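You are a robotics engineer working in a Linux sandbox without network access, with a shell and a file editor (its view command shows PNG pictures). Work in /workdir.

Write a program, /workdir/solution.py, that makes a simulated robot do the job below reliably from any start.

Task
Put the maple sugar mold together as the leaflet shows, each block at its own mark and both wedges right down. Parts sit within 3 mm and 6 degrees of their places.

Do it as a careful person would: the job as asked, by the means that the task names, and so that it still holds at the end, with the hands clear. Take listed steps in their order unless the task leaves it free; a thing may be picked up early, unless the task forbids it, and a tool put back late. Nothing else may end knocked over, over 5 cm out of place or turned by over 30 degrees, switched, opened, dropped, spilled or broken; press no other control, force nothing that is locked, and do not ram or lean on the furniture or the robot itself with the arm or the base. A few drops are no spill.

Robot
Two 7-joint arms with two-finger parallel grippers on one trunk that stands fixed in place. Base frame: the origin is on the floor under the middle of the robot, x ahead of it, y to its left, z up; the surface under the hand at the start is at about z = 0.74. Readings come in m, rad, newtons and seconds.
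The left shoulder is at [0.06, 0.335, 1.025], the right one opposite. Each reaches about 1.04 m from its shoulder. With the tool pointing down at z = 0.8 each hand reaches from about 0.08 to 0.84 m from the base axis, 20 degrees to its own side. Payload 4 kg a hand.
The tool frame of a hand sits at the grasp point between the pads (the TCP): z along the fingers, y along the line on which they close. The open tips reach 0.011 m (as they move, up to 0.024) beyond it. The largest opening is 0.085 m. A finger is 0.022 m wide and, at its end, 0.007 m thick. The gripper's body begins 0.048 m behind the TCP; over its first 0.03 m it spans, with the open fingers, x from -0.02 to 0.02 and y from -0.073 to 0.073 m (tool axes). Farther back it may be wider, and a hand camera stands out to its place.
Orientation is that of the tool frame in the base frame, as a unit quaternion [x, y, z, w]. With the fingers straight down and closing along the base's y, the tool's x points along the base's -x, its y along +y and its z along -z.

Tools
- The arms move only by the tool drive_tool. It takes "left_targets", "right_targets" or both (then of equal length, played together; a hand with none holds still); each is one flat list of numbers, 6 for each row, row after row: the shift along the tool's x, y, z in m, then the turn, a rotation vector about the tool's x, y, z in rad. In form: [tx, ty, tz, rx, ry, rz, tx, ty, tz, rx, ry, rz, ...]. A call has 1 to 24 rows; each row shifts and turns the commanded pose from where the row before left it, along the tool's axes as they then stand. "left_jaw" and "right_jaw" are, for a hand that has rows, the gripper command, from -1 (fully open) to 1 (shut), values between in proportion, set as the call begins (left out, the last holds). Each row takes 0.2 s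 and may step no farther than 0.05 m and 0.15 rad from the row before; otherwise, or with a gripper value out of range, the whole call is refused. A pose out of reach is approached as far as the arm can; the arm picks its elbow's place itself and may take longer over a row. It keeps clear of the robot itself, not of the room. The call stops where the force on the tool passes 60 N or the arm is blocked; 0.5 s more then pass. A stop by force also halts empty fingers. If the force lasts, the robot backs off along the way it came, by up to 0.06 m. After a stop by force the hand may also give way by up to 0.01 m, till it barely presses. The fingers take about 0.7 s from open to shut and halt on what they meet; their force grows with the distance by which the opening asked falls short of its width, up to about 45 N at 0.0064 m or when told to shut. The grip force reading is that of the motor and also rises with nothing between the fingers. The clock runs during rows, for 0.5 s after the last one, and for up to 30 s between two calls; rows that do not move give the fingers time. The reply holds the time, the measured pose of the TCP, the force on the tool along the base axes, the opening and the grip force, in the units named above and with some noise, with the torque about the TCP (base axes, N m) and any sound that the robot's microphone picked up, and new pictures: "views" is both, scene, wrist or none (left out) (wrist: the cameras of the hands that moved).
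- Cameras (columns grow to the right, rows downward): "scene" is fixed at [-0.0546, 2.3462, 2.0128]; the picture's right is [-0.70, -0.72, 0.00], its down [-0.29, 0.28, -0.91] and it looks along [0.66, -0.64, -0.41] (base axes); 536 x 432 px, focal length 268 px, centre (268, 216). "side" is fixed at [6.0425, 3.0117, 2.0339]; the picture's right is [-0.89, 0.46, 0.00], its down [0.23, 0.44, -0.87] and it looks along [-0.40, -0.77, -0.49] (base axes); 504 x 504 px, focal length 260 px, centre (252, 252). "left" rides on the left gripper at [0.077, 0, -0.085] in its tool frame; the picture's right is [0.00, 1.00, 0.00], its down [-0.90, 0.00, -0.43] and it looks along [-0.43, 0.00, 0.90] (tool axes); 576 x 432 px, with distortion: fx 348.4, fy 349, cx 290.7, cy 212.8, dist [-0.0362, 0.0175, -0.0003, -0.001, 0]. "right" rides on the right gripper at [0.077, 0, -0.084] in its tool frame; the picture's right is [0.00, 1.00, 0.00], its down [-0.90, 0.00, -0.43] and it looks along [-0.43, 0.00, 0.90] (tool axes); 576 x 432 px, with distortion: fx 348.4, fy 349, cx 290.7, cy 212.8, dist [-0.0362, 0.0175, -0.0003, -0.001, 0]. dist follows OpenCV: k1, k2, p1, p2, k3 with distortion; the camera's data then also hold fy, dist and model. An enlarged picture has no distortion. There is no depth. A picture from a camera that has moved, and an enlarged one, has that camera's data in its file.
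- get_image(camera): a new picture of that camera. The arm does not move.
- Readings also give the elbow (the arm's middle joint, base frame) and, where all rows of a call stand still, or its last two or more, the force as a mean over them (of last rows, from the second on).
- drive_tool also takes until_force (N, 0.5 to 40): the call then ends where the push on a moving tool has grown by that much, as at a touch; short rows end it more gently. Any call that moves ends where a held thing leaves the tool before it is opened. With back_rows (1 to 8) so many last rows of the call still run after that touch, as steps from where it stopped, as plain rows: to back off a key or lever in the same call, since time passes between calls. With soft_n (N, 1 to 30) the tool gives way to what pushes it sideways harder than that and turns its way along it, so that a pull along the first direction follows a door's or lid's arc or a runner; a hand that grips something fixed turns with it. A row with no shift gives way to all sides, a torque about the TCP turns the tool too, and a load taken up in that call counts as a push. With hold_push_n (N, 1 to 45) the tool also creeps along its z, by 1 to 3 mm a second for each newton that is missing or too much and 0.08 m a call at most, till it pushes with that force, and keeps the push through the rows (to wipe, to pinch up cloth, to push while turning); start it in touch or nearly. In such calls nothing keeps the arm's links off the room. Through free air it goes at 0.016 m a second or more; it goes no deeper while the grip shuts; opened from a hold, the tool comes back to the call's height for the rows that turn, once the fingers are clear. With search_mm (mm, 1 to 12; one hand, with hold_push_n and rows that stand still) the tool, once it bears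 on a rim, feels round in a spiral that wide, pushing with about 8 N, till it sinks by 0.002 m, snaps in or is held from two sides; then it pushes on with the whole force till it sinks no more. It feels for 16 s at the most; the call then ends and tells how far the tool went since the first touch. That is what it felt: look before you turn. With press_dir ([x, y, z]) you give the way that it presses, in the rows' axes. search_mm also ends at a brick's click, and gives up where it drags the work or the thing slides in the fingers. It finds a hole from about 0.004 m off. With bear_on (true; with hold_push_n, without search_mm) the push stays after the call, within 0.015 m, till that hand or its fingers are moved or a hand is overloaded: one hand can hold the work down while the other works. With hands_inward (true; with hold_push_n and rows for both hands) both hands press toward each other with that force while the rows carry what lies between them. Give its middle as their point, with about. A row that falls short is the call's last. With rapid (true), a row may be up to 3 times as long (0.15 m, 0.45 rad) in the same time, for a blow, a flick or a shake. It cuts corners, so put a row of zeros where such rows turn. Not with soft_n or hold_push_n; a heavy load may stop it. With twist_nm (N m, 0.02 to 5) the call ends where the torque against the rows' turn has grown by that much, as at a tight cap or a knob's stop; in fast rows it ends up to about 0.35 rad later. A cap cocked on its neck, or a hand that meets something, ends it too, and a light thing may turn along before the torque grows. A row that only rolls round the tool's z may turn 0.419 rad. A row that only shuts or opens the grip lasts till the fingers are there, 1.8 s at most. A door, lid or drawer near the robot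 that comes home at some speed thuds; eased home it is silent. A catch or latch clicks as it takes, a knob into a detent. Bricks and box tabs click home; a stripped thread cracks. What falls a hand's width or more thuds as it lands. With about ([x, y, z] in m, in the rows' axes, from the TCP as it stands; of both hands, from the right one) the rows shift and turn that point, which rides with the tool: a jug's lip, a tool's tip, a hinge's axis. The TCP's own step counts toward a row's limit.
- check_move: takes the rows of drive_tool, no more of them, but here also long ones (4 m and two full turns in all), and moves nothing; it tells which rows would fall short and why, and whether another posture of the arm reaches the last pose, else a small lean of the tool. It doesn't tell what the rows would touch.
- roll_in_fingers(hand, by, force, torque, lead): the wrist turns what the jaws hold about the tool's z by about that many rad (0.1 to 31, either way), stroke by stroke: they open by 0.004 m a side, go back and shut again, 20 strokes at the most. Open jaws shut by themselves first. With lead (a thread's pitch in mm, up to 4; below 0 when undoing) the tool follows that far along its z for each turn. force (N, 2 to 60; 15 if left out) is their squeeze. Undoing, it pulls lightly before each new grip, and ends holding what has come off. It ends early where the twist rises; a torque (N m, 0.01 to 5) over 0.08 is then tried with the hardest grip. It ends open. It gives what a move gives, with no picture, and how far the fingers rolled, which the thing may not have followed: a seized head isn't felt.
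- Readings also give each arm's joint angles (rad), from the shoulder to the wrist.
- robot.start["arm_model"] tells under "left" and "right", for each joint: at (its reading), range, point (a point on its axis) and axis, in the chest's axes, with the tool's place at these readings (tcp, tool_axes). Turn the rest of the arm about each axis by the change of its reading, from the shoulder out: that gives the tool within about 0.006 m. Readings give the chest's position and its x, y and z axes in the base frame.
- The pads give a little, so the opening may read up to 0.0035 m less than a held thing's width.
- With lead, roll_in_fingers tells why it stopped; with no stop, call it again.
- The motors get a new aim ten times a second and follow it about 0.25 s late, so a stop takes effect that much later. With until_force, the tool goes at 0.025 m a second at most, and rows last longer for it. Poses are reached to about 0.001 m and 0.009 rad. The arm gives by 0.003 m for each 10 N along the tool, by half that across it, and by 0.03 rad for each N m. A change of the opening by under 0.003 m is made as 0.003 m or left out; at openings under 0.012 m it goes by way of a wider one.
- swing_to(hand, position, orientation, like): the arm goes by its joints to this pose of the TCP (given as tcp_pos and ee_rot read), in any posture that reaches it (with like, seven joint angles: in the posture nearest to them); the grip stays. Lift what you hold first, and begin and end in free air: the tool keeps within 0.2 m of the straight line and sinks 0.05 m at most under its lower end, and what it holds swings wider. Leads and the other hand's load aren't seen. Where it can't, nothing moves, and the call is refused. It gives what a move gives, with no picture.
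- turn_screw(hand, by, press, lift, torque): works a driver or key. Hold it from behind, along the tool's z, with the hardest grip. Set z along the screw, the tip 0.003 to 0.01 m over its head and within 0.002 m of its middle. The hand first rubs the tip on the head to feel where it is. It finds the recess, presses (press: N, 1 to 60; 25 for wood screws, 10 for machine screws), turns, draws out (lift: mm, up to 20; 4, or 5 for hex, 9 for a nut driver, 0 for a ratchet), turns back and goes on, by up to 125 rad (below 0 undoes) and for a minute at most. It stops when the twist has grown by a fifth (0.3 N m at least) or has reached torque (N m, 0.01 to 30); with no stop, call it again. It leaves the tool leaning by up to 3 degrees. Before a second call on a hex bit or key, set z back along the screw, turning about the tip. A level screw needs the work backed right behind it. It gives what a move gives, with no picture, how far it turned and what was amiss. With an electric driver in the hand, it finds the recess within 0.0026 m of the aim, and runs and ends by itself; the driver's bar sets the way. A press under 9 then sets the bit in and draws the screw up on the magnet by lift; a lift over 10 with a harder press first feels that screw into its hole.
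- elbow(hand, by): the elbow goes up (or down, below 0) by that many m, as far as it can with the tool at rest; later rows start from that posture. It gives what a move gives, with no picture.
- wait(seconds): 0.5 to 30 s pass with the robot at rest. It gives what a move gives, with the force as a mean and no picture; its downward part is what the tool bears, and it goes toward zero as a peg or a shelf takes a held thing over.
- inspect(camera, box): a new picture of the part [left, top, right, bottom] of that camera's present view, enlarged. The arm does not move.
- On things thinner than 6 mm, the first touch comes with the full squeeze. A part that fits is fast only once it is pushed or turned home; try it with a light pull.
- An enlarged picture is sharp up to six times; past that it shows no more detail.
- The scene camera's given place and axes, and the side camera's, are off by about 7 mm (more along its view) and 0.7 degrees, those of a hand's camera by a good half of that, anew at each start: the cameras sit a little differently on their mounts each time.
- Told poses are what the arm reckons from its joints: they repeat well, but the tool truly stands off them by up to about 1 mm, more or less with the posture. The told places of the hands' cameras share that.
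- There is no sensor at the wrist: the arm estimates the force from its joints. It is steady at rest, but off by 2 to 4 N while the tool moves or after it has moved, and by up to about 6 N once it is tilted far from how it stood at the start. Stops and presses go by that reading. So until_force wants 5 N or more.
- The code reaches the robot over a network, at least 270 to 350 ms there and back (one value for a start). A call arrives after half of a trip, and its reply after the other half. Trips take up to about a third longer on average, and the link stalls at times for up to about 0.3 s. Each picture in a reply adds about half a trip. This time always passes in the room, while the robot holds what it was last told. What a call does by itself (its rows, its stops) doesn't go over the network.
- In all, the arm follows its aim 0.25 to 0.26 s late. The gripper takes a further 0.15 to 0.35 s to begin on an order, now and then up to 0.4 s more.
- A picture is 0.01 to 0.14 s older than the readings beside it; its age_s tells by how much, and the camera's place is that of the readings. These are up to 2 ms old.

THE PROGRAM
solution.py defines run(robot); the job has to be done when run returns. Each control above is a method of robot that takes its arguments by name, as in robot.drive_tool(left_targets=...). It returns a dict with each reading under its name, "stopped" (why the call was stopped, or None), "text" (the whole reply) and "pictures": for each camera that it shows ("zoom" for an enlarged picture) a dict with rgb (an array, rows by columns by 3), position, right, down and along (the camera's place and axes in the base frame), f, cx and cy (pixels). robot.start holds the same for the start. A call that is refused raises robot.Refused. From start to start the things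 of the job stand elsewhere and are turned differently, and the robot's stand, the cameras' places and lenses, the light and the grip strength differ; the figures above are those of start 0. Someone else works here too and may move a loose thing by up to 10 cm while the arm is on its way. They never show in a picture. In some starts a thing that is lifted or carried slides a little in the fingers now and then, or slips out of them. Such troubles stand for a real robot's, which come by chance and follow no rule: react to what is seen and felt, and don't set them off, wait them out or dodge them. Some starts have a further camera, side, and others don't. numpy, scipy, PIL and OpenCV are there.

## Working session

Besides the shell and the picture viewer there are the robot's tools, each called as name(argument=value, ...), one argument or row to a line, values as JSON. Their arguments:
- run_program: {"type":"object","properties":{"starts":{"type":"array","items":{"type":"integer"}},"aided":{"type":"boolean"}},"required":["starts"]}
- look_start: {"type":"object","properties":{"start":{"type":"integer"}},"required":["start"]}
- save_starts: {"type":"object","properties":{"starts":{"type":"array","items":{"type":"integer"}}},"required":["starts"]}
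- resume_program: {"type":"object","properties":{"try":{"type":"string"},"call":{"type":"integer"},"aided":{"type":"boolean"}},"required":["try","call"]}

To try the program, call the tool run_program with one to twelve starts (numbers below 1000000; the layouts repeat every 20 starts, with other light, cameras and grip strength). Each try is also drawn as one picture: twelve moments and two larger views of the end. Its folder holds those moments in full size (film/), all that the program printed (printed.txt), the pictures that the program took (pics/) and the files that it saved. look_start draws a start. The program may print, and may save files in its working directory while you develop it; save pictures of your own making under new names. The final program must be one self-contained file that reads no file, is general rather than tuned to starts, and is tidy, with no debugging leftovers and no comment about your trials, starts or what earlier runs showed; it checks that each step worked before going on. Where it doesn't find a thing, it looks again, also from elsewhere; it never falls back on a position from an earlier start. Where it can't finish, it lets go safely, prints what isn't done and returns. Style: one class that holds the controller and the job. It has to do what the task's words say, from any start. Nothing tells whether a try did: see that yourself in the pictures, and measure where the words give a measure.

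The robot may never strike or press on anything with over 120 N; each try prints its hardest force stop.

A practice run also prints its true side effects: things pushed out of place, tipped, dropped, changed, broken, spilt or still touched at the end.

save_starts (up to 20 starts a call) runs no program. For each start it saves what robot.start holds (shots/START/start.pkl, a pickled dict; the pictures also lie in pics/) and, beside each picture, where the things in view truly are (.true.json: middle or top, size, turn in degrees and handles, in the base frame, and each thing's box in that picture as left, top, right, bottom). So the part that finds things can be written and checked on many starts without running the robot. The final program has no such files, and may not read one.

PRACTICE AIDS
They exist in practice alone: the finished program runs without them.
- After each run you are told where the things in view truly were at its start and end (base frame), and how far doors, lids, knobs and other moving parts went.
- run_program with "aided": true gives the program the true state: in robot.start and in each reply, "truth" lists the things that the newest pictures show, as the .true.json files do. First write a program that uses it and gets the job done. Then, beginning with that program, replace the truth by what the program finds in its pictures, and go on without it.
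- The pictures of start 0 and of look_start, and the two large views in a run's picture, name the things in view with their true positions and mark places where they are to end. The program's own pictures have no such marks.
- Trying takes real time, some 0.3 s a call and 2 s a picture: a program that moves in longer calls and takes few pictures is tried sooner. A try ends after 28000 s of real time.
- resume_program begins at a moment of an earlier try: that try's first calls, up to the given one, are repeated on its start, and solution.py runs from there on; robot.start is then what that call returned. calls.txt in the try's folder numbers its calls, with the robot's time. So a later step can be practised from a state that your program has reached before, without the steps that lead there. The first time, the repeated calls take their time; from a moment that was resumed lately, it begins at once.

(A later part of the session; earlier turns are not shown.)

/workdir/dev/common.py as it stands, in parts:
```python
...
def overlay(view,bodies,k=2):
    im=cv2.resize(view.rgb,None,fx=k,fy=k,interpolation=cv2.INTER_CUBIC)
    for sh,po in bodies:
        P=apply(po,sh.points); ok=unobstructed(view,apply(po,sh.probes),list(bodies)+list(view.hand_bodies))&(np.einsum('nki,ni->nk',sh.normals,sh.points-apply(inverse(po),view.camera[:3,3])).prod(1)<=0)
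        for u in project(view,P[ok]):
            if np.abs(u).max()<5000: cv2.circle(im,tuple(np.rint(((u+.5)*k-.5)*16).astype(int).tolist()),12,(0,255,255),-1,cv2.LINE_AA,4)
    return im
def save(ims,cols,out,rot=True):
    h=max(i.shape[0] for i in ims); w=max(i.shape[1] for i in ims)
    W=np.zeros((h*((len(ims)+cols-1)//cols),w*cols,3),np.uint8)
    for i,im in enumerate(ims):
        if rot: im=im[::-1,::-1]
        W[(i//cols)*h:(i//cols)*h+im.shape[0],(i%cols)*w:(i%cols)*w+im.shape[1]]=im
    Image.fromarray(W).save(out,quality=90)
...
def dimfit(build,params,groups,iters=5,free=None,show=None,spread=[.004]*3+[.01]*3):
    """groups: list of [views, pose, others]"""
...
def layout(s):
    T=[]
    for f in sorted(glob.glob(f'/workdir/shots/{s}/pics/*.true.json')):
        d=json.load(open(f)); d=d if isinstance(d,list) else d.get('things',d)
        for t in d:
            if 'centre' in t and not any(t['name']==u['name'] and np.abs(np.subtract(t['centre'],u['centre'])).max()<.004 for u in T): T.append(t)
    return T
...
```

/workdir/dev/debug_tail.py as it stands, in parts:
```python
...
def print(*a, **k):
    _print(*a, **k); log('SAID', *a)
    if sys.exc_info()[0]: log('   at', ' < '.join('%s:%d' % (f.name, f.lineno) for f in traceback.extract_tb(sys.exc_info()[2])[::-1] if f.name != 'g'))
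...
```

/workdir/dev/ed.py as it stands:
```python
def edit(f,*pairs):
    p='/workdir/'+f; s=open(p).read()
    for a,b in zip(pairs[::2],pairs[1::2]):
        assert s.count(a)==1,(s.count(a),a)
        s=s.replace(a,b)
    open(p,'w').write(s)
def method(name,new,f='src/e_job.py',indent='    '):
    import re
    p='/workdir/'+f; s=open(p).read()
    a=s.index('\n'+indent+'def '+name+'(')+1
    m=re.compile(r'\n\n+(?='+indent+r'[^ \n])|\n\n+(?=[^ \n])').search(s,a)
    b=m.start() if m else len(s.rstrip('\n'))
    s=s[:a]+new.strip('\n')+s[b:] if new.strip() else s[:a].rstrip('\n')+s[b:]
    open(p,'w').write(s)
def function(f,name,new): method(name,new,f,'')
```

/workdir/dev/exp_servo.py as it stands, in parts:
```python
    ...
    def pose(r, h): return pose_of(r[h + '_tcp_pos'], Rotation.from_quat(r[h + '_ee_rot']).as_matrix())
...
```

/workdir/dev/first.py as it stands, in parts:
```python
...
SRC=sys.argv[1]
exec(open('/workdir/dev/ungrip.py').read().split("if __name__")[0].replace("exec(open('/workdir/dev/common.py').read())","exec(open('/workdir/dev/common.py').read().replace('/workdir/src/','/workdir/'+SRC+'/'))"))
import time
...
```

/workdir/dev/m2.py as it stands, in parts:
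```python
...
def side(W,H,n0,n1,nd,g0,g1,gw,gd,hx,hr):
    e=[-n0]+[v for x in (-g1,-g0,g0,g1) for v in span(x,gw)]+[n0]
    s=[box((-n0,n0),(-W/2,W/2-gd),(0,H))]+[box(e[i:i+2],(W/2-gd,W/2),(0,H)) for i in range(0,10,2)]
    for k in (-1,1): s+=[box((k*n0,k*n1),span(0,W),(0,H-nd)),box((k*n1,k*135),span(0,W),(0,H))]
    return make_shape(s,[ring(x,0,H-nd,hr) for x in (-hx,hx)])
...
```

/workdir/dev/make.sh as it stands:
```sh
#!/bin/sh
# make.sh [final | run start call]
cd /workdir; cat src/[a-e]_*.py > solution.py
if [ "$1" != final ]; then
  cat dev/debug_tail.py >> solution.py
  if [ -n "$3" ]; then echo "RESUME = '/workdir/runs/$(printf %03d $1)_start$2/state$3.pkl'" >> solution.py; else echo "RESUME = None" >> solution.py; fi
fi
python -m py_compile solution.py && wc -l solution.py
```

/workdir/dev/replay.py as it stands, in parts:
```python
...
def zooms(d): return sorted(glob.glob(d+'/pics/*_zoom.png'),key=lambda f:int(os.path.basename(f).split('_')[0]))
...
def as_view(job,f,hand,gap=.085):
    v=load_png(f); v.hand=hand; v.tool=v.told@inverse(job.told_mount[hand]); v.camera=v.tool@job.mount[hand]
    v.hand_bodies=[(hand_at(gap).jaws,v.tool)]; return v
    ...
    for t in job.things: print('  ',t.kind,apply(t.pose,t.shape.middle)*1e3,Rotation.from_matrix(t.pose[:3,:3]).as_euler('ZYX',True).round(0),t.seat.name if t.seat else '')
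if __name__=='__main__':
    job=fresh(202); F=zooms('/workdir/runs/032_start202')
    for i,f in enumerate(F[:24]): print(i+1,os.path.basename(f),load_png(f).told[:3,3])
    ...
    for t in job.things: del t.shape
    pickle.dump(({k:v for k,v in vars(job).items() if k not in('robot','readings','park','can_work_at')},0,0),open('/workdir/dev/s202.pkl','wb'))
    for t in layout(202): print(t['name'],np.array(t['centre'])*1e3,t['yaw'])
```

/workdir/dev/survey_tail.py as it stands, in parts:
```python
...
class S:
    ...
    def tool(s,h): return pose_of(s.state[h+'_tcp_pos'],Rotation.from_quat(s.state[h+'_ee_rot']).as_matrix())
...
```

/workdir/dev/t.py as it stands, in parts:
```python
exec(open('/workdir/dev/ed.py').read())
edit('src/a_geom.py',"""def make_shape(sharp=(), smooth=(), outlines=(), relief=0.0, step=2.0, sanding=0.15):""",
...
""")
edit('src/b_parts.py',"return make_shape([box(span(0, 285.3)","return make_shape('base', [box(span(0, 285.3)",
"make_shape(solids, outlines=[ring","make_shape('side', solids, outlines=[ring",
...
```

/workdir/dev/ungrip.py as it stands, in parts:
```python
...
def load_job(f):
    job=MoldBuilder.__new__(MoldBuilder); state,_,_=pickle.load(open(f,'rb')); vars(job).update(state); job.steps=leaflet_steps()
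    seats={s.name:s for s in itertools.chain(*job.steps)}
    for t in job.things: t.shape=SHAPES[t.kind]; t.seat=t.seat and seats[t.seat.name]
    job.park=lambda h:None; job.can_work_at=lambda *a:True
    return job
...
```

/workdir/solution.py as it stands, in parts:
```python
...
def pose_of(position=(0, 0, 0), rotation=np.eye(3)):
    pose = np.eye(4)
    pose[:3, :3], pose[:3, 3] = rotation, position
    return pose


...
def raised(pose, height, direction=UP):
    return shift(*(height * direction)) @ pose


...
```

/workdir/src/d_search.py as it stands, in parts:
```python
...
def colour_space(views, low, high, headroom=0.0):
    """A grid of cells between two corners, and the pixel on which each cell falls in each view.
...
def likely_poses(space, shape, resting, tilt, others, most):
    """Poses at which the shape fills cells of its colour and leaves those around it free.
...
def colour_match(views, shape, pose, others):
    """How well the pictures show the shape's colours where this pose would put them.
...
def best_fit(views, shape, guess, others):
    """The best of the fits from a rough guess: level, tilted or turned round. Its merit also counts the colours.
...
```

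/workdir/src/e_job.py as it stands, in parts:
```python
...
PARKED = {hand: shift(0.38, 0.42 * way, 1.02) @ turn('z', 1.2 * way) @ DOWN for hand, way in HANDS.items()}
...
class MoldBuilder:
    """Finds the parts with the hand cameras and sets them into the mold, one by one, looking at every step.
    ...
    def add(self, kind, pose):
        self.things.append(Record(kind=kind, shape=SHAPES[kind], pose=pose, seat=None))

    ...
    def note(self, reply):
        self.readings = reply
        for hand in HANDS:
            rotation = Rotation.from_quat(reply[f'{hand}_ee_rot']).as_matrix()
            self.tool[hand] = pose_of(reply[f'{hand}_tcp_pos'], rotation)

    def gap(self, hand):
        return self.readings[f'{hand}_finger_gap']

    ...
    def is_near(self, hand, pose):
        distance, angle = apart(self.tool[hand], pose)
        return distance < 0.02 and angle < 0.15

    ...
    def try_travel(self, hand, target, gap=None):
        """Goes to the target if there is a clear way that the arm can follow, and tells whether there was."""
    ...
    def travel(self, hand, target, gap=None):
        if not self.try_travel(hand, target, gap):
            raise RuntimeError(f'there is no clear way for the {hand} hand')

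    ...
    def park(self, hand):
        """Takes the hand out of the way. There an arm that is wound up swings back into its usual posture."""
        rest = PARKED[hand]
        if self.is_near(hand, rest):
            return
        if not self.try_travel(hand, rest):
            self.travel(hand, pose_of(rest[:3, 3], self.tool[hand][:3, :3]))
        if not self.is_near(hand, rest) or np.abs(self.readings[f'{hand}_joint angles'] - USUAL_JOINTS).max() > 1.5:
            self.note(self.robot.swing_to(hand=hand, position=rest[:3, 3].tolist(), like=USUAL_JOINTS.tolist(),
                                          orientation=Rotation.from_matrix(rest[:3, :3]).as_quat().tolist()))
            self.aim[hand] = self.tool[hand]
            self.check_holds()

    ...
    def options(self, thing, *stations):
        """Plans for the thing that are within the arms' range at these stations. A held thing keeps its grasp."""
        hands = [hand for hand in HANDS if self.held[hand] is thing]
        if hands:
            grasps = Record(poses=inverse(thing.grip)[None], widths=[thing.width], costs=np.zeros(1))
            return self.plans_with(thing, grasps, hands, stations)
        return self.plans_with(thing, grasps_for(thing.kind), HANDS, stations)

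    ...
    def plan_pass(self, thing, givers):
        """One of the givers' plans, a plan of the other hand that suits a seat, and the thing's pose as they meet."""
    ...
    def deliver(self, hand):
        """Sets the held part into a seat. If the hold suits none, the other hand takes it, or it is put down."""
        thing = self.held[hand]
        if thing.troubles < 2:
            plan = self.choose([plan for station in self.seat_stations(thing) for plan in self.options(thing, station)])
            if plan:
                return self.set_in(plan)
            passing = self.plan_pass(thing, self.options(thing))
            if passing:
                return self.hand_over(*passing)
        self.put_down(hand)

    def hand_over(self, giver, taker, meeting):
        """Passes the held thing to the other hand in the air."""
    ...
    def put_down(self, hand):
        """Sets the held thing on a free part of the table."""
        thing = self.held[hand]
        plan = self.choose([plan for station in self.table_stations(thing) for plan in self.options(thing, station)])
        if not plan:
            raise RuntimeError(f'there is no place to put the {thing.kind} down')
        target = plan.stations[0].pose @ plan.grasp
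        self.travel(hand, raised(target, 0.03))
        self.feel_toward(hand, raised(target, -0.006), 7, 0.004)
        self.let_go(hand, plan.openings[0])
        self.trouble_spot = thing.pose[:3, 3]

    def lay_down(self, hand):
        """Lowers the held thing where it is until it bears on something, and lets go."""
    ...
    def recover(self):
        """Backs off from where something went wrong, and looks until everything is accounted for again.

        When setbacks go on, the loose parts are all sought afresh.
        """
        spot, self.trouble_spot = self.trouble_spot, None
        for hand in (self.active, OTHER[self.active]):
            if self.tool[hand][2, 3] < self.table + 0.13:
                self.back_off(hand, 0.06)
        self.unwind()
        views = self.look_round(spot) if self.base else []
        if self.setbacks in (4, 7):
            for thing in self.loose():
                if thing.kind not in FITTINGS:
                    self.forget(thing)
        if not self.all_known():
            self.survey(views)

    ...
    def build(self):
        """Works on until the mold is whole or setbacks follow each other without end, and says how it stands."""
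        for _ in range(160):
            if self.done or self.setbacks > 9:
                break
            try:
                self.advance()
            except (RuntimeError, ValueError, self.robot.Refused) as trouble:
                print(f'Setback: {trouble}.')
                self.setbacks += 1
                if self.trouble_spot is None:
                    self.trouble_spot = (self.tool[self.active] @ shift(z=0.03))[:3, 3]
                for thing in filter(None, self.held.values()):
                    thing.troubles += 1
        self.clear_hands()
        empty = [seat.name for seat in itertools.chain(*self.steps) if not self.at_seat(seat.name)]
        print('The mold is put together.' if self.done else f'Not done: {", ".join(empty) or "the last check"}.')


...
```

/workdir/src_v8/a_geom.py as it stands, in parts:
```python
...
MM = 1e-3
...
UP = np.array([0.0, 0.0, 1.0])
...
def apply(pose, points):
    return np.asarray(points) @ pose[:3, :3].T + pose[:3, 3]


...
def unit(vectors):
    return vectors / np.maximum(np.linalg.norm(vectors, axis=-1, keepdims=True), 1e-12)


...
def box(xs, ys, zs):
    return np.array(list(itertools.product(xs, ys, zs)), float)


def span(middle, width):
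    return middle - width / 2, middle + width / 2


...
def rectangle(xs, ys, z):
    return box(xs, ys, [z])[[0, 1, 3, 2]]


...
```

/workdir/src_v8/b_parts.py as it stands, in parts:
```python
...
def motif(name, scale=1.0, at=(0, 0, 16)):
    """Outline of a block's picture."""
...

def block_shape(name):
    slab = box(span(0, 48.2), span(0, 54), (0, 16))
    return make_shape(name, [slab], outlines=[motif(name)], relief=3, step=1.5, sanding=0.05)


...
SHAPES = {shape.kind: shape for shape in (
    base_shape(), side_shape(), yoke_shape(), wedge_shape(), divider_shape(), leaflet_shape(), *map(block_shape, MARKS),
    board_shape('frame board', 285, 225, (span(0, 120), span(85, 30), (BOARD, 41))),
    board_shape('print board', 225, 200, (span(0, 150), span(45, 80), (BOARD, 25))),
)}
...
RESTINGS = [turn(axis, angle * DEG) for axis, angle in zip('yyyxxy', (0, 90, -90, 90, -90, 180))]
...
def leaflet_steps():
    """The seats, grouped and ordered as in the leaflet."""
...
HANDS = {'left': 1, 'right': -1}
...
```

View /workdir/pics/t.jpg

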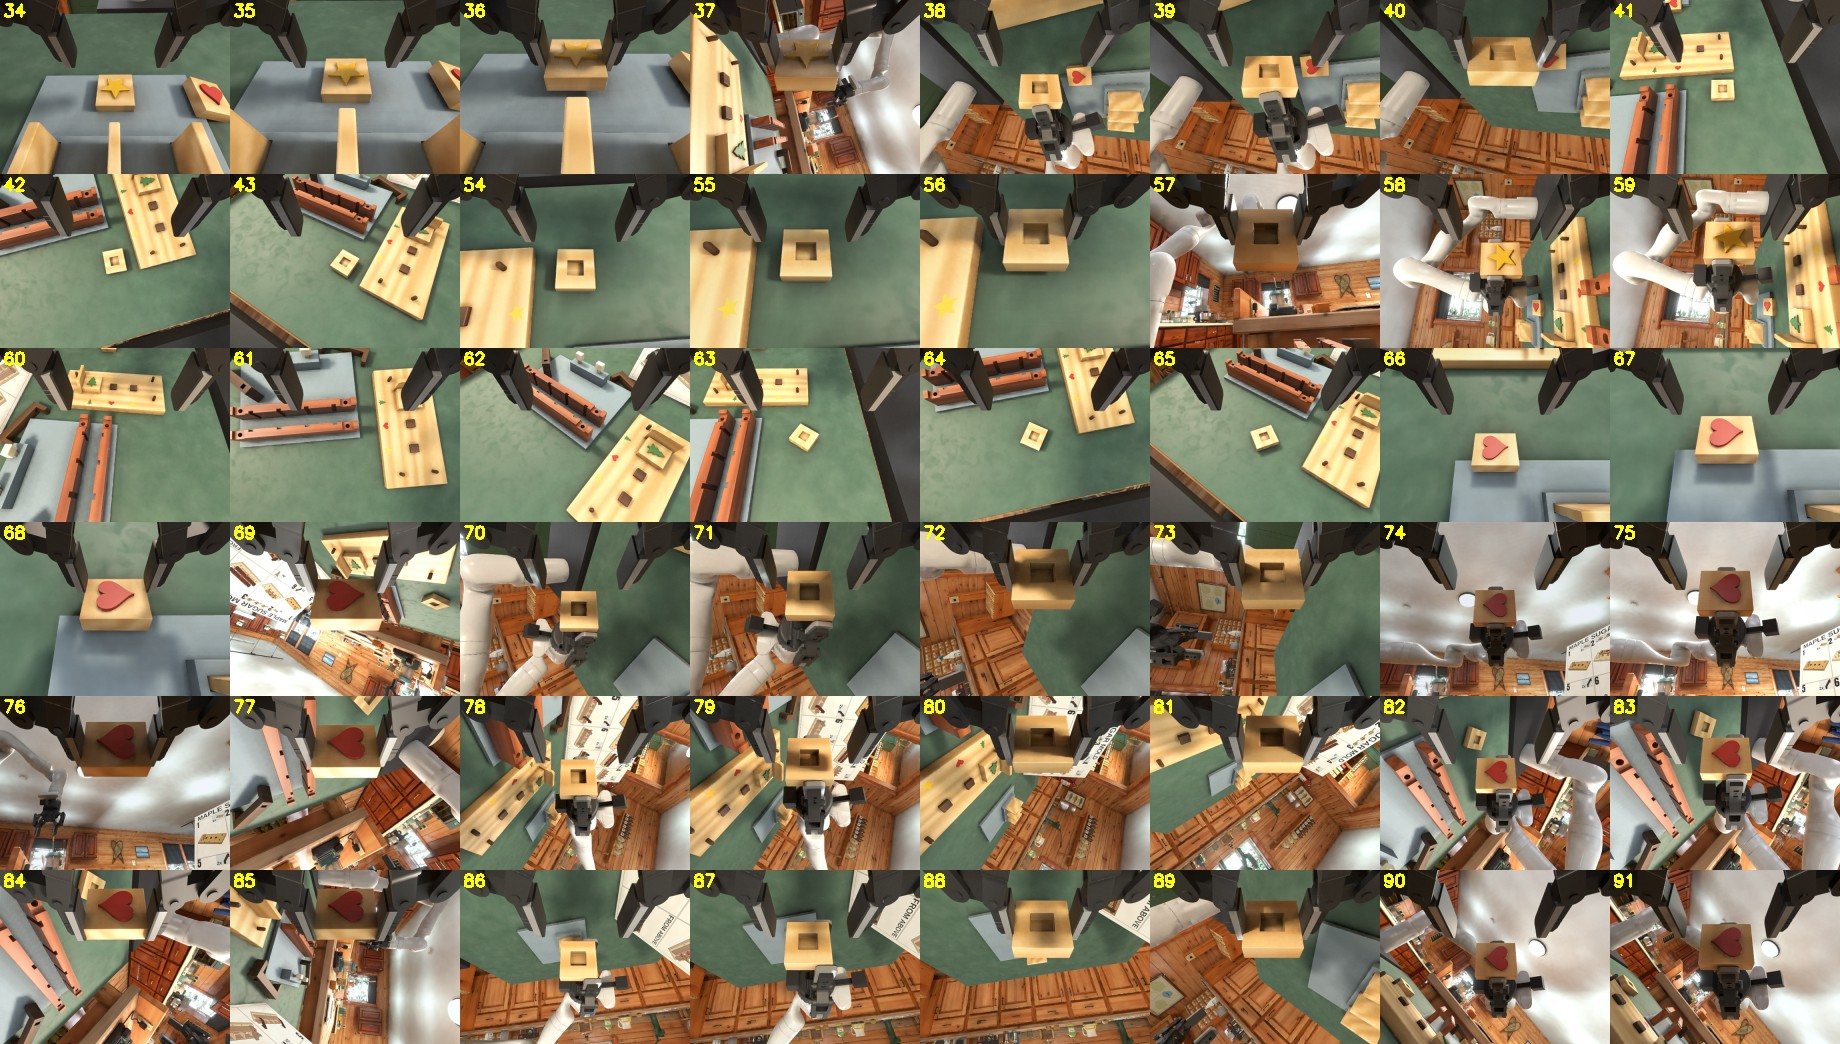

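```bash
cd /workdir && sed -n 95,198p src/a_geom.py; cat src/c_vision.py
```

```text
def ring(x, y, z, radius, count=16):
    angles = np.arange(count) * 2 * np.pi / count
    return np.c_[x + radius * np.cos(angles), y + radius * np.sin(angles), np.full(count, z)]


def faces_of(solids):
    """Face planes (normal, offset) of convex solids, repeated to one length."""
    faces = [np.unique(ConvexHull(solid).equations.round(9), axis=0) for solid in solids]
    count = max(map(len, faces))
    return np.array([np.resize(planes, (count, 4)) for planes in faces])


def clearance(faces, points):
    """Roughly how far each point lies outside the solids; negative inside."""
    heights = points @ faces[..., :3].reshape(-1, 3).T + faces[..., 3].ravel()
    return heights.reshape(len(points), *faces.shape[:2]).max(2).min(1)


def hidden(faces, eye, points):
    """Whether the solids cut the line of sight from the eye to each point."""
    height = faces[..., :3] @ eye + faces[..., 3]
    slope = ((points - eye) @ faces[..., :3].reshape(-1, 3).T).reshape(len(points), *height.shape)
    cut = -height / np.where(np.abs(slope) < 1e-12, 1e-12, slope)
    enter = np.where(slope < 0, cut, 0).max(2)
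    leave = np.where(slope >= 0, cut, 1).min(2)
    return (enter < np.minimum(leave, 1)).any(1)


def creases_of(solid, step):
    """Rows of point, direction and the two face normals, sampled along the edges of a convex solid."""
    hull = ConvexHull(solid)
    for face, neighbours in enumerate(hull.neighbors):
        for other in neighbours[neighbours > face]:
            normals = hull.equations[[face, other], :3]
            if normals[0] @ normals[1] < 0.999:
                start, end = solid[np.intersect1d(hull.simplices[face], hull.simplices[other])]
                yield from ((point, unit(end - start), *normals) for point in points_along(start, end, step))


def points_along(start, end, step):
    count = max(1, round(np.linalg.norm(end - start) / step))
    return start + (np.arange(count)[:, None] + 0.5) / count * (end - start)


def make_shape(kind, sharp=(), smooth=(), outlines=(), relief=0.0, step=2.0, sanding=0.15):
    """A shape from millimetre data, with sample points along its creases and flat outlines.

    The creases of the smooth solids show only where they lie on the silhouette. With a relief, the outlines
    (clockwise) stand that high, and show at their foot on the near side.
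    """
    solids = [solid * MM for solid in (*sharp, *smooth)]
    faces = faces_of(solids)
    creases = [np.array(list(creases_of(solid, step * MM))) for solid in solids]
    for rows in creases[:len(sharp)]:
        rows[:, 2:] = 0
    creases = np.vstack(creases)
    points, directions = creases[:, 0], creases[:, 1]
    across = unit(np.cross(directions, np.eye(3)[np.abs(directions).argmin(1)]))
    angles = (np.arange(32) + 0.5)[:, None, None] * np.pi / 16
    spokes = np.cos(angles) * across + np.sin(angles) * np.cross(directions, across)
    free = np.array([clearance(faces, points + 0.2 * MM * spoke) > 0 for spoke in spokes])
    outward, opening = unit((spokes * free[..., None]).sum(0)), free.sum(0)
    probes = points + 0.1 * MM * outward
    creases[opening > 20, 0] -= sanding * MM * outward[opening > 20]
    rows = list(np.concatenate([creases, probes[:, None]], 1)[(opening > 0) & (opening != 16)])
    for outline in outlines:
        for start, end in zip(outline * MM, np.roll(outline, -1, 0) * MM):
            way = unit(end - start)
            for top, normal in ((relief, UP), (0, -UP)) if relief else ((0, 0 * UP),):
                rows += [(point, way, normal, np.cross(UP, way), point + 0.3 * MM * UP)
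                         for point in points_along(start, end, step * MM) + top * MM * UP]
    rows, corners = np.array(rows), np.vstack(solids)
    frame = np.vstack([corners, [solid.mean(0) for solid in solids], rows[::max(1, int(4 / step)), 0]])
    return Record(kind=kind, solids=solids, faces=faces, points=rows[:, 0], directions=rows[:, 1], normals=rows[:, 2:4],
                  probes=rows[:, 4], corners=corners[ConvexHull(corners).vertices], frame=frame,
                  low=corners.min(0), high=corners.max(0), middle=(corners.min(0) + corners.max(0)) / 2)


def joined(kind, bodies):
    """One rigid shape made of several bodies (pairs of shape and pose)."""
    count = max(shape.faces.shape[1] for shape, _ in bodies)
    faces = np.vstack([shape.faces.take(range(count), 1, mode='wrap') @ inverse(pose) for shape, pose in bodies])
    places = {name: np.vstack([apply(pose, getattr(shape, name)) for shape, pose in bodies])
              for name in ('points', 'probes', 'frame', 'corners')}
    ways = {name: np.vstack([getattr(shape, name) @ pose[:3, :3].T for shape, pose in bodies])
            for name in ('directions', 'normals')}
    low, high = places['frame'].min(0), places['frame'].max(0)
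    return Record(kind=kind, faces=faces, low=low, high=high, middle=(low + high) / 2, **places, **ways)


def room_around(shape, pose, others, enough=0.03):
    """The least gap between a body and the others; negative where they overlap."""
    least = enough
    for other, at in others:
        relative = inverse(at) @ pose
        corners = apply(relative, shape.corners)
        if (corners.min(0) > other.high + least).any() or (corners.max(0) < other.low - least).any():
            continue
        for points, solid in ((apply(relative, shape.frame), other), (apply(inverse(relative), other.frame), shape)):
            margin = max(least, 0)
            points = points[((points > solid.low - margin) & (points < solid.high + margin)).all(1)]
            if len(points):
                least = min(least, clearance(solid.faces, points).min())
    return least


# ---------------------------------------------------------------- pictures

def project(view, points):
    local = apply(inverse(view.camera), points)
    return local[..., :2] / np.maximum(local[..., 2:], 0.01) * view.focal + view.centre


def in_frame(view, pixels, margin=3):
    size = np.array(view.image.shape[1::-1])
    return ((pixels > margin) & (pixels < size - 1 - margin)).all(-1)


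def unobstructed(view, points, bodies):
    """Which points none of the bodies (pairs of shape and pose) hides from the camera."""
    seen = np.ones(len(points), bool)
    eye = view.camera[:3, 3]
    sight = unit(points - eye)
    for shape, pose in bodies:
        middle = apply(pose, shape.middle) - eye
        radius = np.linalg.norm(shape.high - shape.low) / 2
        near = seen & (middle @ middle - (sight @ middle) ** 2 < radius ** 2)
        if near.any():
            into = inverse(pose)
            seen[near] = ~hidden(shape.faces, apply(into, eye), apply(into, points[near]))
    return seen


def edge_profiles(view, shape, pose, others, reach, most):
    """Edge strength across each visible crease, reach pixels either way, and how a twist moves the crease."""
    points = apply(pose, shape.points)
    facing = np.einsum('nki,ni->nk', shape.normals, shape.points - apply(inverse(pose), view.camera[:3, 3]))
    chosen = np.flatnonzero(in_frame(view, project(view, points)) & (facing.prod(1) <= 0))
    chosen = chosen[::max(1, len(chosen) // (2 * most))]
    chosen = chosen[unobstructed(view, apply(pose, shape.probes[chosen]), [(shape, pose), *view.hand_bodies, *others])]
    points = points[chosen]
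    pixels = project(view, points)
    along = project(view, points + MM * shape.directions[chosen] @ pose[:3, :3].T) - pixels
    normal = unit(along) @ [[0, 1], [-1, 0]]
    offsets = np.arange(-reach - 1, reach + 2)
    if not len(chosen):
        return chosen, np.zeros((0, 2 * reach + 1)), np.zeros((0, 6))
    colours = 0
    for aside in (-1.2, 0, 1.2):
        grid = ((pixels + aside * unit(along))[:, None] + offsets[:, None] * normal[:, None]).astype(np.float32)
        colours = colours + cv2.remap(view.image, grid, None, cv2.INTER_LINEAR, borderMode=cv2.BORDER_REPLICATE) / 3
    strength = np.linalg.norm(colours[:, 2:] - colours[:, :-2], axis=2)
    strength /= np.sqrt(colours.mean((1, 2)) / 255 + 0.1)[:, None] * 25
    moved = np.stack([project(view, points + 1e-4 * axis) - pixels for axis in np.eye(3)], 2) / 1e-4
    slope = np.einsum('ni,nij->nj', normal, moved)
    return chosen, strength, np.c_[slope, np.cross(points - pose[:3, 3], slope)]


def nearest_edges(strength, expected):
    """Sub-pixel offset and weight of the edge that lies nearest to the expected offset in each profile."""
    before, here, after = strength[:, :-2], strength[:, 1:-1], strength[:, 2:]
    peak = (here > before) & (here >= after) & (here > 0.25)
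    offsets = np.arange(here.shape[1]) - here.shape[1] // 2
    offsets = offsets + 0.5 * (before - after) / np.minimum(before - 2 * here + after, -1e-6)
    appeal = np.where(peak, np.sqrt(np.minimum(here, 3)) / (1 + ((offsets - expected[:, None]) / 1.5) ** 2), 0)
    best = np.arange(len(here)), appeal.argmax(1)
    return np.where(peak[best], offsets[best], 99), np.minimum(here[best], 1) * peak[best]


def coarse_twist(strength, slopes, spread, rng):
    """The twist, within about the spread, that lays the most creases on edges (cross-entropy search)."""
    reach = strength.shape[1] // 2
    strength = np.minimum(strength, 1).astype(np.float32)
    strength -= strength.mean(1, keepdims=True)
    rows = np.arange(len(strength)) * strength.shape[1]
    mean, scatter = np.zeros(6), np.diag(spread ** 2)
    for blur, count in ((reach / 8, 1500), (reach / 12, 600), (reach / 20, 400), (0.3, 300), (0.3, 300)):
        table = cv2.GaussianBlur(strength, (0, 1), max(blur, 0.3)).ravel()
        twists = np.vstack([mean, rng.multivariate_normal(mean, scatter, count, method='eigh')])
        columns = np.clip(np.rint(twists @ slopes.T).astype(int) + reach, 0, 2 * reach)
        score = table[rows + columns].mean(1) - 0.002 * ((twists / spread) ** 2).sum(1)
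        best = twists[np.argsort(-score)[:15]]
        mean = best[:3].mean(0)
        scatter = np.cov(best.T) + np.diag((0.03 * spread) ** 2)
    return best[0]


def fit_pose(views, shape, guess, spread, others=(), search=True):
    """Lays the shape's creases on the pictures' edges, from a guess that is good to about the spread.

    The result tells the pose, the share of the visible creases that found an edge, and the information matrix.
    """
    spread, pose, rng = np.asarray(spread, float), guess, np.random.default_rng(0)

    def measure(reach, most):
        _, strengths, slopes = zip(*(edge_profiles(view, shape, pose, others, reach, most) for view in views))
        return np.vstack(strengths), np.vstack(slopes)

    if search:
        for scale in (1.0, 0.35):
            slopes = measure(1, 60)[1]
            if len(slopes) < 6:
                break
            reach = int(np.clip(2.5 * scale * np.linalg.norm(slopes * spread, axis=1).max(), 4, 60))
            pose = nudged(pose, coarse_twist(*measure(reach, 400 // len(views)), scale * spread, rng))
    support, count, information = 0.0, 0, np.diag(spread ** -2)
    for _ in range(2):
        strength, slopes = measure(5, 1500)
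        count = len(slopes)
        if count < 6:
            break
        twist, drift = np.zeros(6), twist_between(guess, pose)
        for width in (2.0, 1.4, 1.0, 0.8, 0.8):
            offsets, weights = nearest_edges(strength, slopes @ twist)
            misfit = offsets - slopes @ twist
            trust = weights / (1 + (misfit / width) ** 2) ** 2 * min(1, 100 / count)
            information = (slopes.T * trust) @ slopes + np.diag(spread ** -2)
            twist = np.linalg.solve(information, slopes.T @ (trust * offsets) - drift / spread ** 2)
        pose = nudged(pose, twist)
        support = np.mean(weights * np.exp(-(misfit / 1.5) ** 2))
    return Record(pose=pose, support=support, count=count, information=information)
```

```bash
cd /workdir && cat > /tmp/e.py <<'EOF'
exec(open('/workdir/dev/ed.py').read())
edit('src/a_geom.py',
'''def make_shape(kind, sharp=(), smooth=(), outlines=(), relief=0.0, step=2.0, sanding=0.15):''',
'''def make_shape(kind, sharp=(), smooth=(), outlines=(), relief=0.0, step=2.0, sanding=0.15):''',
'''    (clockwise) stand that high, and show at their foot on the near side.
''','''    (clockwise) stand that high, and show at their foot on the near side. One at height zero is a hollow's rim below.
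''',
'''    for outline in outlines:
        for start, end in zip(outline * MM, np.roll(outline, -1, 0) * MM):
            way = unit(end - start)
            for top, normal in ((relief, UP), (0, -UP)) if relief else ((0, 0 * UP),):
                rows += [(point, way, normal, np.cross(UP, way), point + 0.3 * MM * UP)
''','''    for outline in outlines:
        away = UP if outline[0, 2] > 0 else -UP
        for start, end in zip(outline * MM, np.roll(outline, -1, 0) * MM):
            way = unit(end - start)
            for top, normal in ((relief, UP), (0, -UP)) if relief and away is UP else ((0, 0 * UP),):
                rows += [(point, way, normal, np.cross(UP, way), point + 0.3 * MM * away)
''')
EOF
cp -r src /tmp/src_nosocket; python /tmp/e.py
cat > /tmp/a.py <<'EOF'
exec(open('/workdir/dev/replay.py').read().split("if __name__")[0])
exec(open('/workdir/dev/ungrip.py').read().split("if __name__")[0].split('\n',1)[1])
job=load_job('/workdir/dev/s202.pkl'); F=zooms('/workdir/runs/032_start202')
def blk(sx=21.,sy=21.,name='star'):
    return make_shape(name, [box(span(0, 48.2), span(0, 54), (0, 16))], outlines=[motif(name)]+[rectangle(span(0,sx),span(0,sy),0)]*bool(sx), relief=3, step=1.5, sanding=0.05)
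for ns,hand in (((41,42,43),'left'),((63,64,65),'left')):
    V=[as_view(job,F[n-1],hand) for n in ns]
    for sh in (blk(0),blk()):
        sp=colour_space(V,(.25,-.1,job.table+.002),(.7,.35,job.table+.14),.07)
        for kind in ('star','heart'):
            sh.kind=kind
            R=[]
            for g in likely_poses(sp,sh,RESTINGS[5],0,[],6):
                f=best_fit(V,sh,g,[]); R.append((f.merit,f.support,f.count,colour_match(V,sh,f.pose,[]),f.pose))
            R.sort(key=lambda r:-r[0])
            for r in R[:2]: print(ns,len(sh.points),kind,np.array(r[:4]),apply(r[4],sh.middle)*1e3,r[4][2,2].round(2))
    best=R[0][4]
    if ns[0]==41:
        G=[[[as_view(job,F[n-1],'left')],best] for n in (54,55)]
        for g in G: g[1]=best_fit.__globals__['fit_pose'](g[0],blk(),best,[.004]*3+[.03]*3).pose
        dimfit(blk,dict(sx=21.,sy=21.),G)
        save([overlay(g[0][0],[(blk(),g[1])]) [100:600,300:850] for g in G],2,'/workdir/pics/t.jpg')
EOF
python /tmp/a.py
```

```text
(41, 42, 43) 496 star [  0.73   0.75 623.     0.83] [375.65  66.74 748.57] -1.0
(41, 42, 43) 496 star [  0.73   0.75 623.     0.83] [375.65  66.75 748.58] -1.0
(41, 42, 43) 496 heart [  0.71   0.75 623.     0.74] [375.65  66.75 748.57] -1.0
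(41, 42, 43) 496 heart [  0.71   0.75 623.     0.74] [375.65  66.75 748.58] -1.0
(41, 42, 43) 552 star [  0.74   0.76 791.     0.83] [375.63  66.74 748.49] -1.0
(41, 42, 43) 552 star [  0.74   0.76 791.     0.83] [375.63  66.74 748.49] -1.0
(41, 42, 43) 552 heart [  0.72   0.76 791.     0.74] [375.63  66.74 748.49] -1.0
(41, 42, 43) 552 heart [  0.72   0.76 791.     0.74] [375.63  66.73 748.48] -1.0
 support 0.97 support 0.97
 sx 20.84(0.13), sy 20.95(0.15)
(63, 64, 65) 496 star [  0.77   0.81 666.     0.74] [354.69 117.85 749.77] -1.0
(63, 64, 65) 496 star [  0.77   0.81 666.     0.74] [354.63 117.85 749.79] -1.0
(63, 64, 65) 496 heart [  0.73   0.81 666.     0.62] [354.63 117.85 749.8 ] -1.0
(63, 64, 65) 496 heart [  0.73   0.81 666.     0.62] [354.63 117.84 749.79] -1.0
(63, 64, 65) 552 star [  0.77   0.81 834.     0.75] [354.59 117.85 749.68] -1.0
(63, 64, 65) 552 star [  0.77   0.81 834.     0.74] [354.65 117.85 749.66] -1.0
(63, 64, 65) 552 heart [  0.62   0.68 879.     0.64] [354.5  117.34 749.44] -0.99
(63, 64, 65) 552 heart [  0.61   0.67 842.     0.64] [354.52 117.28 749.41] -0.98
```

```bash
cd /workdir && cat > /tmp/e.py <<'EOF'
exec(open('/workdir/dev/ed.py').read())
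function('src/b_parts.py','block_shape','''def block_shape(name):
    slab, socket = box(span(0, 48.2), span(0, 54), (0, 16)), rectangle(span(0, 20.9), span(0, 20.9), 0)
    return make_shape(name, [slab], outlines=[motif(name), socket], relief=3, step=1.5, sanding=0.05)
''')
edit('src/e_job.py',
"Record(kind=kind, shape=SHAPES[kind], pose=pose, seat=None))","Record(kind=kind, shape=SHAPES[kind], pose=pose, seat=None, passes=0))",
'''            passing = self.plan_pass(thing, self.options(thing))
            if passing:
                return self.hand_over(*passing)
        self.put_down(hand)
''','''            passing = thing.passes < 3 and self.plan_pass(thing, self.options(thing))
            if passing:
                thing.passes += 1
                return self.hand_over(*passing)
        self.put_down(hand)
        raise RuntimeError(f'the {thing.kind} had to be put down for a new hold')
''',
"self.trouble_spot = thing.pose[:3, 3]\n\n    def lay_down","self.trouble_spot, thing.passes = thing.pose[:3, 3], 0\n\n    def lay_down",
"if self.setbacks in (4, 7):","if self.setbacks in (4, 7, 10):",
"if self.done or self.setbacks > 9:","if self.done or self.setbacks > 11:",
'''        rest = PARKED[hand]
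        if self.is_near(hand, rest):
            return
        if not self.try_travel(hand, rest):
            self.travel(hand, pose_of(rest[:3, 3], self.tool[hand][:3, :3]))
''','''        rest, tool = PARKED[hand], self.tool[hand]
        if self.is_near(hand, rest):
            return
        if not self.try_travel(hand, rest) and not self.try_travel(hand, pose_of(rest[:3, 3], tool[:3, :3])):
            self.travel(hand, raised(tool, rest[2, 3] - tool[2, 3]))
''')
EOF
python /tmp/e.py; cat src/[a-e]_*.py > solution.py; cat >> solution.py <<'EOF'


import pickle
np.set_printoptions(precision=2, suppress=True, linewidth=200)
def run(robot):
    job = MoldBuilder.__new__(MoldBuilder); job.robot = robot
    state, _, _ = pickle.load(open('/workdir/dev/s202.pkl', 'rb')); vars(job).update(state); job.steps = leaflet_steps()
    for t in job.things: t.shape = SHAPES[t.kind]
    job.note(robot.wait(seconds=0.5)); job.aim = dict(job.tool)
    for h in HANDS: print(h, job.readings[h + '_joint angles'], job.readings[h + '_elbow'], job.tool[h][:3].T.ravel(), job.gap(h))
    cm = robot.check_move
    class R:
        Refused = robot.Refused
        def __getattr__(self, n):
            def f(**k):
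                r = getattr(robot, n)(**k)
                print(n, r['text'][:330] if n == 'check_move' else (r['stopped'], r['left_joint angles'], r['left_tcp_pos'], r['left_elbow']))
                return r
            return f
    job.robot = R()
    try: job.park('left')
    except (RuntimeError, robot.Refused) as e: print('FAILED', e)
EOF
python -m py_compile solution.py
```

```text
(no output)
```

resume_program(
  try="runs/032_start202",
  call=908,
)

```text
start 202: the program ran to its end; ended at 1541 s after 9 calls; force stops 0; side effects: sm heart is still touched; picture: runs/035_start202/film.png
truly, at the start (base frame, m): mold base middle [0.583, -0.117, 0.771], turned 179.0 degrees; tree block middle [0.476, -0.469, 0.76], turned 178.0 degrees; heart block middle [0.516, -0.282, 0.757], turned 90.0 degrees; star block middle [0.507, -0.405, 0.76], turned -90.0 degrees; divider middle [0.61, -0.345, 0.783], turned -90.0 degrees; divider middle [0.61, -0.405, 0.783], turned -90.0 degrees; divider middle [0.61, -0.465, 0.783], turned -90.0 degrees; mold side middle [0.485, 0.2, 0.773], turned -90.0 degrees; yoke middle [0.62, 0.337, 0.768], turned -43.0 degrees; wedge middle [0.66, 0.235, 0.781], turned -90.0 degrees; mold side middle [0.537, 0.2, 0.773], turned 90.0 degrees; yoke middle [0.692, 0.076, 0.751], turned -132.0 degrees; wedge middle [0.66, 0.165, 0.781], turned -90.0 degrees; mold print board middle [0.565, -0.405, 0.752], turned -90.0 degrees; mold frame board middle [0.575, 0.2, 0.76], turned -90.0 degrees
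truly, at the end (base frame, m): mold base middle [0.484, -0.06, 0.771], turned 180.0 degrees; tree block middle [0.542, -0.063, 0.767], turned 179.0 degrees; heart block middle [0.44, -0.181, 0.927], turned -20.0 degrees; star block middle [0.355, 0.117, 0.749], turned 55.0 degrees; divider middle [0.61, -0.345, 0.783], turned -90.0 degrees; divider middle [0.61, -0.405, 0.783], turned -90.0 degrees; divider middle [0.61, -0.465, 0.783], turned -90.0 degrees; mold side middle [0.485, 0.2, 0.773], turned -90.0 degrees; yoke middle [0.62, 0.337, 0.768], turned -43.0 degrees; wedge middle [0.66, 0.235, 0.781], turned -90.0 degrees; mold side middle [0.537, 0.2, 0.773], turned 90.0 degrees; yoke middle [0.692, 0.076, 0.751], turned -132.0 degrees; wedge middle [0.66, 0.165, 0.781], turned -90.0 degrees; battery charger middle [0.46, 0.68, 0.89], turned 90.0 degrees; mold print board middle [0.565, -0.405, 0.752], turned -90.0 degrees; lamp battery middle [0.63, 0.62, 0.881], turned -86.0 degrees
left [-0.284, 1.852, -1.71, 1.436, -2.688, -0.845, 0.904] [0.446, 0.456, 0.9139] [-0.42  0.22 -0.88  0.83 -0.31 -0.47 -0.37 -0.93 -0.05  0.47 -0.11  0.93] 0.0607
right [-0.454, 1.101, 0.087, 2.264, -1.408, 1.676, 1.318] [0.395, -0.5002, 1.2151] [ 0.84 -0.29 -0.47 -0.42  0.21 -0.88  0.35  0.93  0.06  0.43 -0.19  0.93] 0.0535
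check_move left hand would fall short: row 6, 7, 8, 9, 10, 11, 12, 13, 14, 15, 16, 17, 18, 19, 20 (row 6: joint 6 at its end (1 is at the shoulder); short by 0.018 m and 0.14 rad; another posture of the arm reaches the last pose)
check_move left hand would fall short: row 17, 18, 19, 20 (row 17: joint 6, 7 at its end (1 is at the shoulder); short by 0.011 m and 0.07 rad; another posture of the arm reaches the last pose)
check_move left hand would fall short: row 18, 19, 20, 21 (row 18: joint 6, 7 at its end (1 is at the shoulder); short by 0.005 m and 0.035 rad; another posture of the arm reaches the last pose)
check_move left hand would fall short: row 21, 22, 23 (row 21: joint 6, 7 at its end (1 is at the shoulder); short by 0.021 m and 0.175 rad; another posture of the arm reaches the last pose)
check_move left hand would fall short: row 19, 20, 21, 22 (row 19: joint 6, 7 at its end (1 is at the shoulder); short by 0.012 m and 0.105 rad; another posture of the arm reaches the last pose)
check_move every row is in reach
drive_tool (None, [-0.271, 1.726, -1.801, 1.457, -2.693, -0.841, 0.747], [0.4695, -0.1114, 1.0208], [0.4581, 0.4542, 0.9661])
swing_to (None, [-0.717, 0.117, -0.482, 1.836, 0.052, 1.199, 2.159], [0.3796, 0.4204, 1.0206], [0.0909, 0.3651, 1.4431])
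```

```bash
cd /workdir && ls runs | tail -4 && diff -r src_v8 src; dev/make.sh final && md5sum solution.py && awk 'length>120' solution.py | wc -l
```

```text
032_start208
032_start209
033_start202
035_start202
diff -r src_v8/a_geom.py src/a_geom.py
143c143
<     (clockwise) stand that high, and show at their foot on the near side.
---
>     (clockwise) stand that high, and show at their foot on the near side. One at height zero is a hollow's rim below.
160a161
>         away = UP if outline[0, 2] > 0 else -UP
163,164c164,165
<             for top, normal in ((relief, UP), (0, -UP)) if relief else ((0, 0 * UP),):
<                 rows += [(point, way, normal, np.cross(UP, way), point + 0.3 * MM * UP)
---
>             for top, normal in ((relief, UP), (0, -UP)) if relief and away is UP else ((0, 0 * UP),):
>                 rows += [(point, way, normal, np.cross(UP, way), point + 0.3 * MM * away)
diff -r src_v8/b_parts.py src/b_parts.py
63,64c63,64
<     slab = box(span(0, 48.2), span(0, 54), (0, 16))
<     return make_shape(name, [slab], outlines=[motif(name)], relief=3, step=1.5, sanding=0.05)
---
>     slab, socket = box(span(0, 48.2), span(0, 54), (0, 16)), rectangle(span(0, 20.9), span(0, 20.9), 0)
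>     return make_shape(name, [slab], outlines=[motif(name), socket], relief=3, step=1.5, sanding=0.05)
diff -r src_v8/d_search.py src/d_search.py
186,196c186,190
<     """How well the pictures show the shape's colours where this pose would put them."""
<     kind = shape.kind
<     points = np.random.default_rng(0).uniform(shape.low, shape.high, (600, 3))
<     patches = [(points[clearance(shape.faces, points) < -MM][:100], paint_of(kind, others))]
<     if kind in MARKS and pose[2, 2] > 0.7:
<         points = box(np.arange(-20, 21, 2), np.arange(-20, 21, 2), [19])
<         outline = motif(kind)[:, :2].astype(np.float32)
<         depth = np.array([cv2.pointPolygonTest(outline, point[:2], True) for point in points])
<         patches += [(points[depth > 1] * MM, [kind]), (points[(depth < -2.5) & (depth > -8)] * MM, ['wood'])]
<     match = 1.0
<     for points, names in patches:
---
>     """How well the pictures show the shape's colours where this pose would put them.
> 
>     An upright block shows its own motif, and an overturned one shows none.
>     """
>     def share(points, names):
203,204c197,208
<         match = min(match, np.mean(shares))
<     return match
---
>         return np.mean(shares)
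> 
>     kind, points = shape.kind, np.random.default_rng(0).uniform(shape.low, shape.high, (600, 3))
>     matches = [share(points[clearance(shape.faces, points) < -MM][:100], paint_of(kind, others))]
>     if kind in MARKS and pose[2, 2] > 0.7:
>         points = box(np.arange(-20, 21, 2), np.arange(-20, 21, 2), [19])
>         outline = motif(kind)[:, :2].astype(np.float32)
>         depth = np.array([cv2.pointPolygonTest(outline, point[:2], True) for point in points])
>         matches += [share(points[depth > 1] * MM, [kind]), share(points[(depth < -2.5) & (depth > -8)] * MM, ['wood'])]
>     elif kind in MARKS and pose[2, 2] < -0.7:
>         matches.append(max(1 - 1.5 * share(box(np.arange(-4, 5, 2), np.arange(-4, 5, 2), [0]) * MM, MARKS), 0))
>     return min(matches)
diff -r src_v8/e_job.py src/e_job.py
46c46
<         self.things.append(Record(kind=kind, shape=SHAPES[kind], pose=pose, seat=None))
---
>         self.things.append(Record(kind=kind, shape=SHAPES[kind], pose=pose, seat=None, passes=0))
279c279
<         rest = PARKED[hand]
---
>         rest, tool = PARKED[hand], self.tool[hand]
282,283c282,283
<         if not self.try_travel(hand, rest):
<             self.travel(hand, pose_of(rest[:3, 3], self.tool[hand][:3, :3]))
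---
>         if not self.try_travel(hand, rest) and not self.try_travel(hand, pose_of(rest[:3, 3], tool[:3, :3])):
>             self.travel(hand, raised(tool, rest[2, 3] - tool[2, 3]))
735c735
<             passing = self.plan_pass(thing, self.options(thing))
---
>             passing = thing.passes < 3 and self.plan_pass(thing, self.options(thing))
736a737
>                 thing.passes += 1
738a740
>         raise RuntimeError(f'the {thing.kind} had to be put down for a new hold')
764c766
<         self.trouble_spot = thing.pose[:3, 3]
---
>         self.trouble_spot, thing.passes = thing.pose[:3, 3], 0
911c913
<         if self.setbacks in (4, 7):
---
>         if self.setbacks in (4, 7, 10):
956c958
<             if self.done or self.setbacks > 9:
---
>             if self.done or self.setbacks > 11:
1873 solution.py
5cb7dc805274b346b569605fb4ab8031  solution.py
0
```

```bash
cd /workdir && (python dev/first.py src > /tmp/first_v9.txt 2>&1; echo done >> /tmp/first_v9.txt) ; cat /tmp/first_v9.txt | cut -c1-260
```

```text
Still running in the background as job /tmp/bash_jobs.1000/47ca4554f608 (pid 11999).
```

```bash
cd /workdir && md5sum solution.py && ls /tmp/bash_jobs.1000/47ca4554f608; cat /tmp/bash_jobs.1000/47ca4554f608/rc 2>/dev/null; pgrep -af first.py; cut -c1-260 /tmp/first_v9.txt
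```

```text
5cb7dc805274b346b569605fb4ab8031  solution.py
pid
stderr
stdout
waiter
20 1    90s
20 10    77s
20 16  [('wedge', [660.0, 334.0, 782.0], [[-90.0, 0.0, -0.0], [-90.0, -0.0, 0.0], [-28.0, -5.0, -138.0]])]  81s
20 17    79s
20 22    89s
20 4    86s
20 5    82s
20 6    152s
21 28    84s
21 29 no base
21 33    76s
21 34    87s
21 35    81s
21 36    78s
21 38    82s
21 39    79s
21 42  [('yoke', [693.0, 76.0, 751.0], [[-50.0, 89.0, -27.0], [-43.0, -0.0, -5.0], [124.0, -90.0, 33.0]])]  89s
25 100    83s
25 101    80s
25 103    82s
25 105    76s
25 106    82s
25 107    78s
27 108    81s
27 109 {'leaflet': 1} [('wedge', [764.0, 337.0, 773.0], [[-91.0, 0.0, 0.0], [86.0, 0.0, -0.0], [-95.0, -1.0, -2.0]])] was  {'leaflet': 1}  82s
27 111    84s
27 112    85s
27 113    77s
```

```bash
cd /workdir && tail -n +29 /tmp/first_v9.txt | cut -c1-260; python - <<'EOF'
exec(open('/workdir/dev/common.py').read())
for s in (9,16,2):
    print(s,[(t['name'],(np.array(t['centre'])*1e3).round().tolist(),t['yaw']) for t in layout(s) if t['name'] in('wedge','yoke')])
EOF
grep -m1 -A18 '^STOCK' runs/027_start109/log.txt | grep -E 'STOCK|wedge'
```

```text
27 114    82s
27 115    81s
27 118    83s
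30 116    82s
30 117    78s
30 119    75s
30 120    77s
30 122    86s
30 124    63s
done
9 [('yoke', [743.0, 432.0, 768.0], 150.0), ('wedge', [757.0, 337.0, 781.0], -92.0), ('yoke', [750.0, 151.0, 768.0], -124.0), ('wedge', [754.0, 267.0, 781.0], -92.0)]
16 [('yoke', [676.0, 438.0, 768.0], 14.0), ('wedge', [660.0, 335.0, 781.0], -90.0), ('yoke', [665.0, 171.0, 768.0], 173.0), ('wedge', [660.0, 265.0, 781.0], -90.0)]
2 [('yoke', [620.0, 337.0, 768.0], -43.0), ('wedge', [660.0, 235.0, 781.0], -90.0), ('yoke', [692.0, 76.0, 751.0], -132.0), ('wedge', [660.0, 165.0, 781.0], -90.0)]
STOCK 25s missing {'leaflet': 1} lost False table 0.7400
    + wedge [754.57 266.7  780.6 ] [86.  0. -0.] 
    + wedge [755.97 336.38 780.97] [-95.  -1.  -2.] 
```

```bash
cd /workdir && python dev/first.py src_v8 109 42 | cut -c1-260
```

```text
21 42  [('yoke', [693.0, 76.0, 751.0], [[-50.0, 89.0, -27.0], [-43.0, -0.0, -5.0], [124.0, -90.0, 33.0]])]  83s
27 109 {'leaflet': 1} [('wedge', [764.0, 337.0, 773.0], [[-91.0, 0.0, 0.0], [86.0, 0.0, -0.0], [-95.0, -1.0, -2.0]])] was  {'leaflet': 1}  80s
```

```bash
cd /workdir && cp -r src src_v9 && grep inspect runs/032_start202/calls.txt | sed -n '43p' && dev/make.sh && cat >> solution.py <<'EOF'
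_run = run
def run(robot):
    start = dict(robot.wait(seconds=0.5))
    start['pictures'] = {h: robot.get_image(camera=h)['pictures'][h] for h in HANDS}
    class Fresh:
        Refused = robot.Refused
        def __getattr__(self, n): return start if n == 'start' else getattr(robot, n)
    _run(Fresh())
EOF
python -m py_compile solution.py
```

```text
241 420.3 s inspect
2000 solution.py
```

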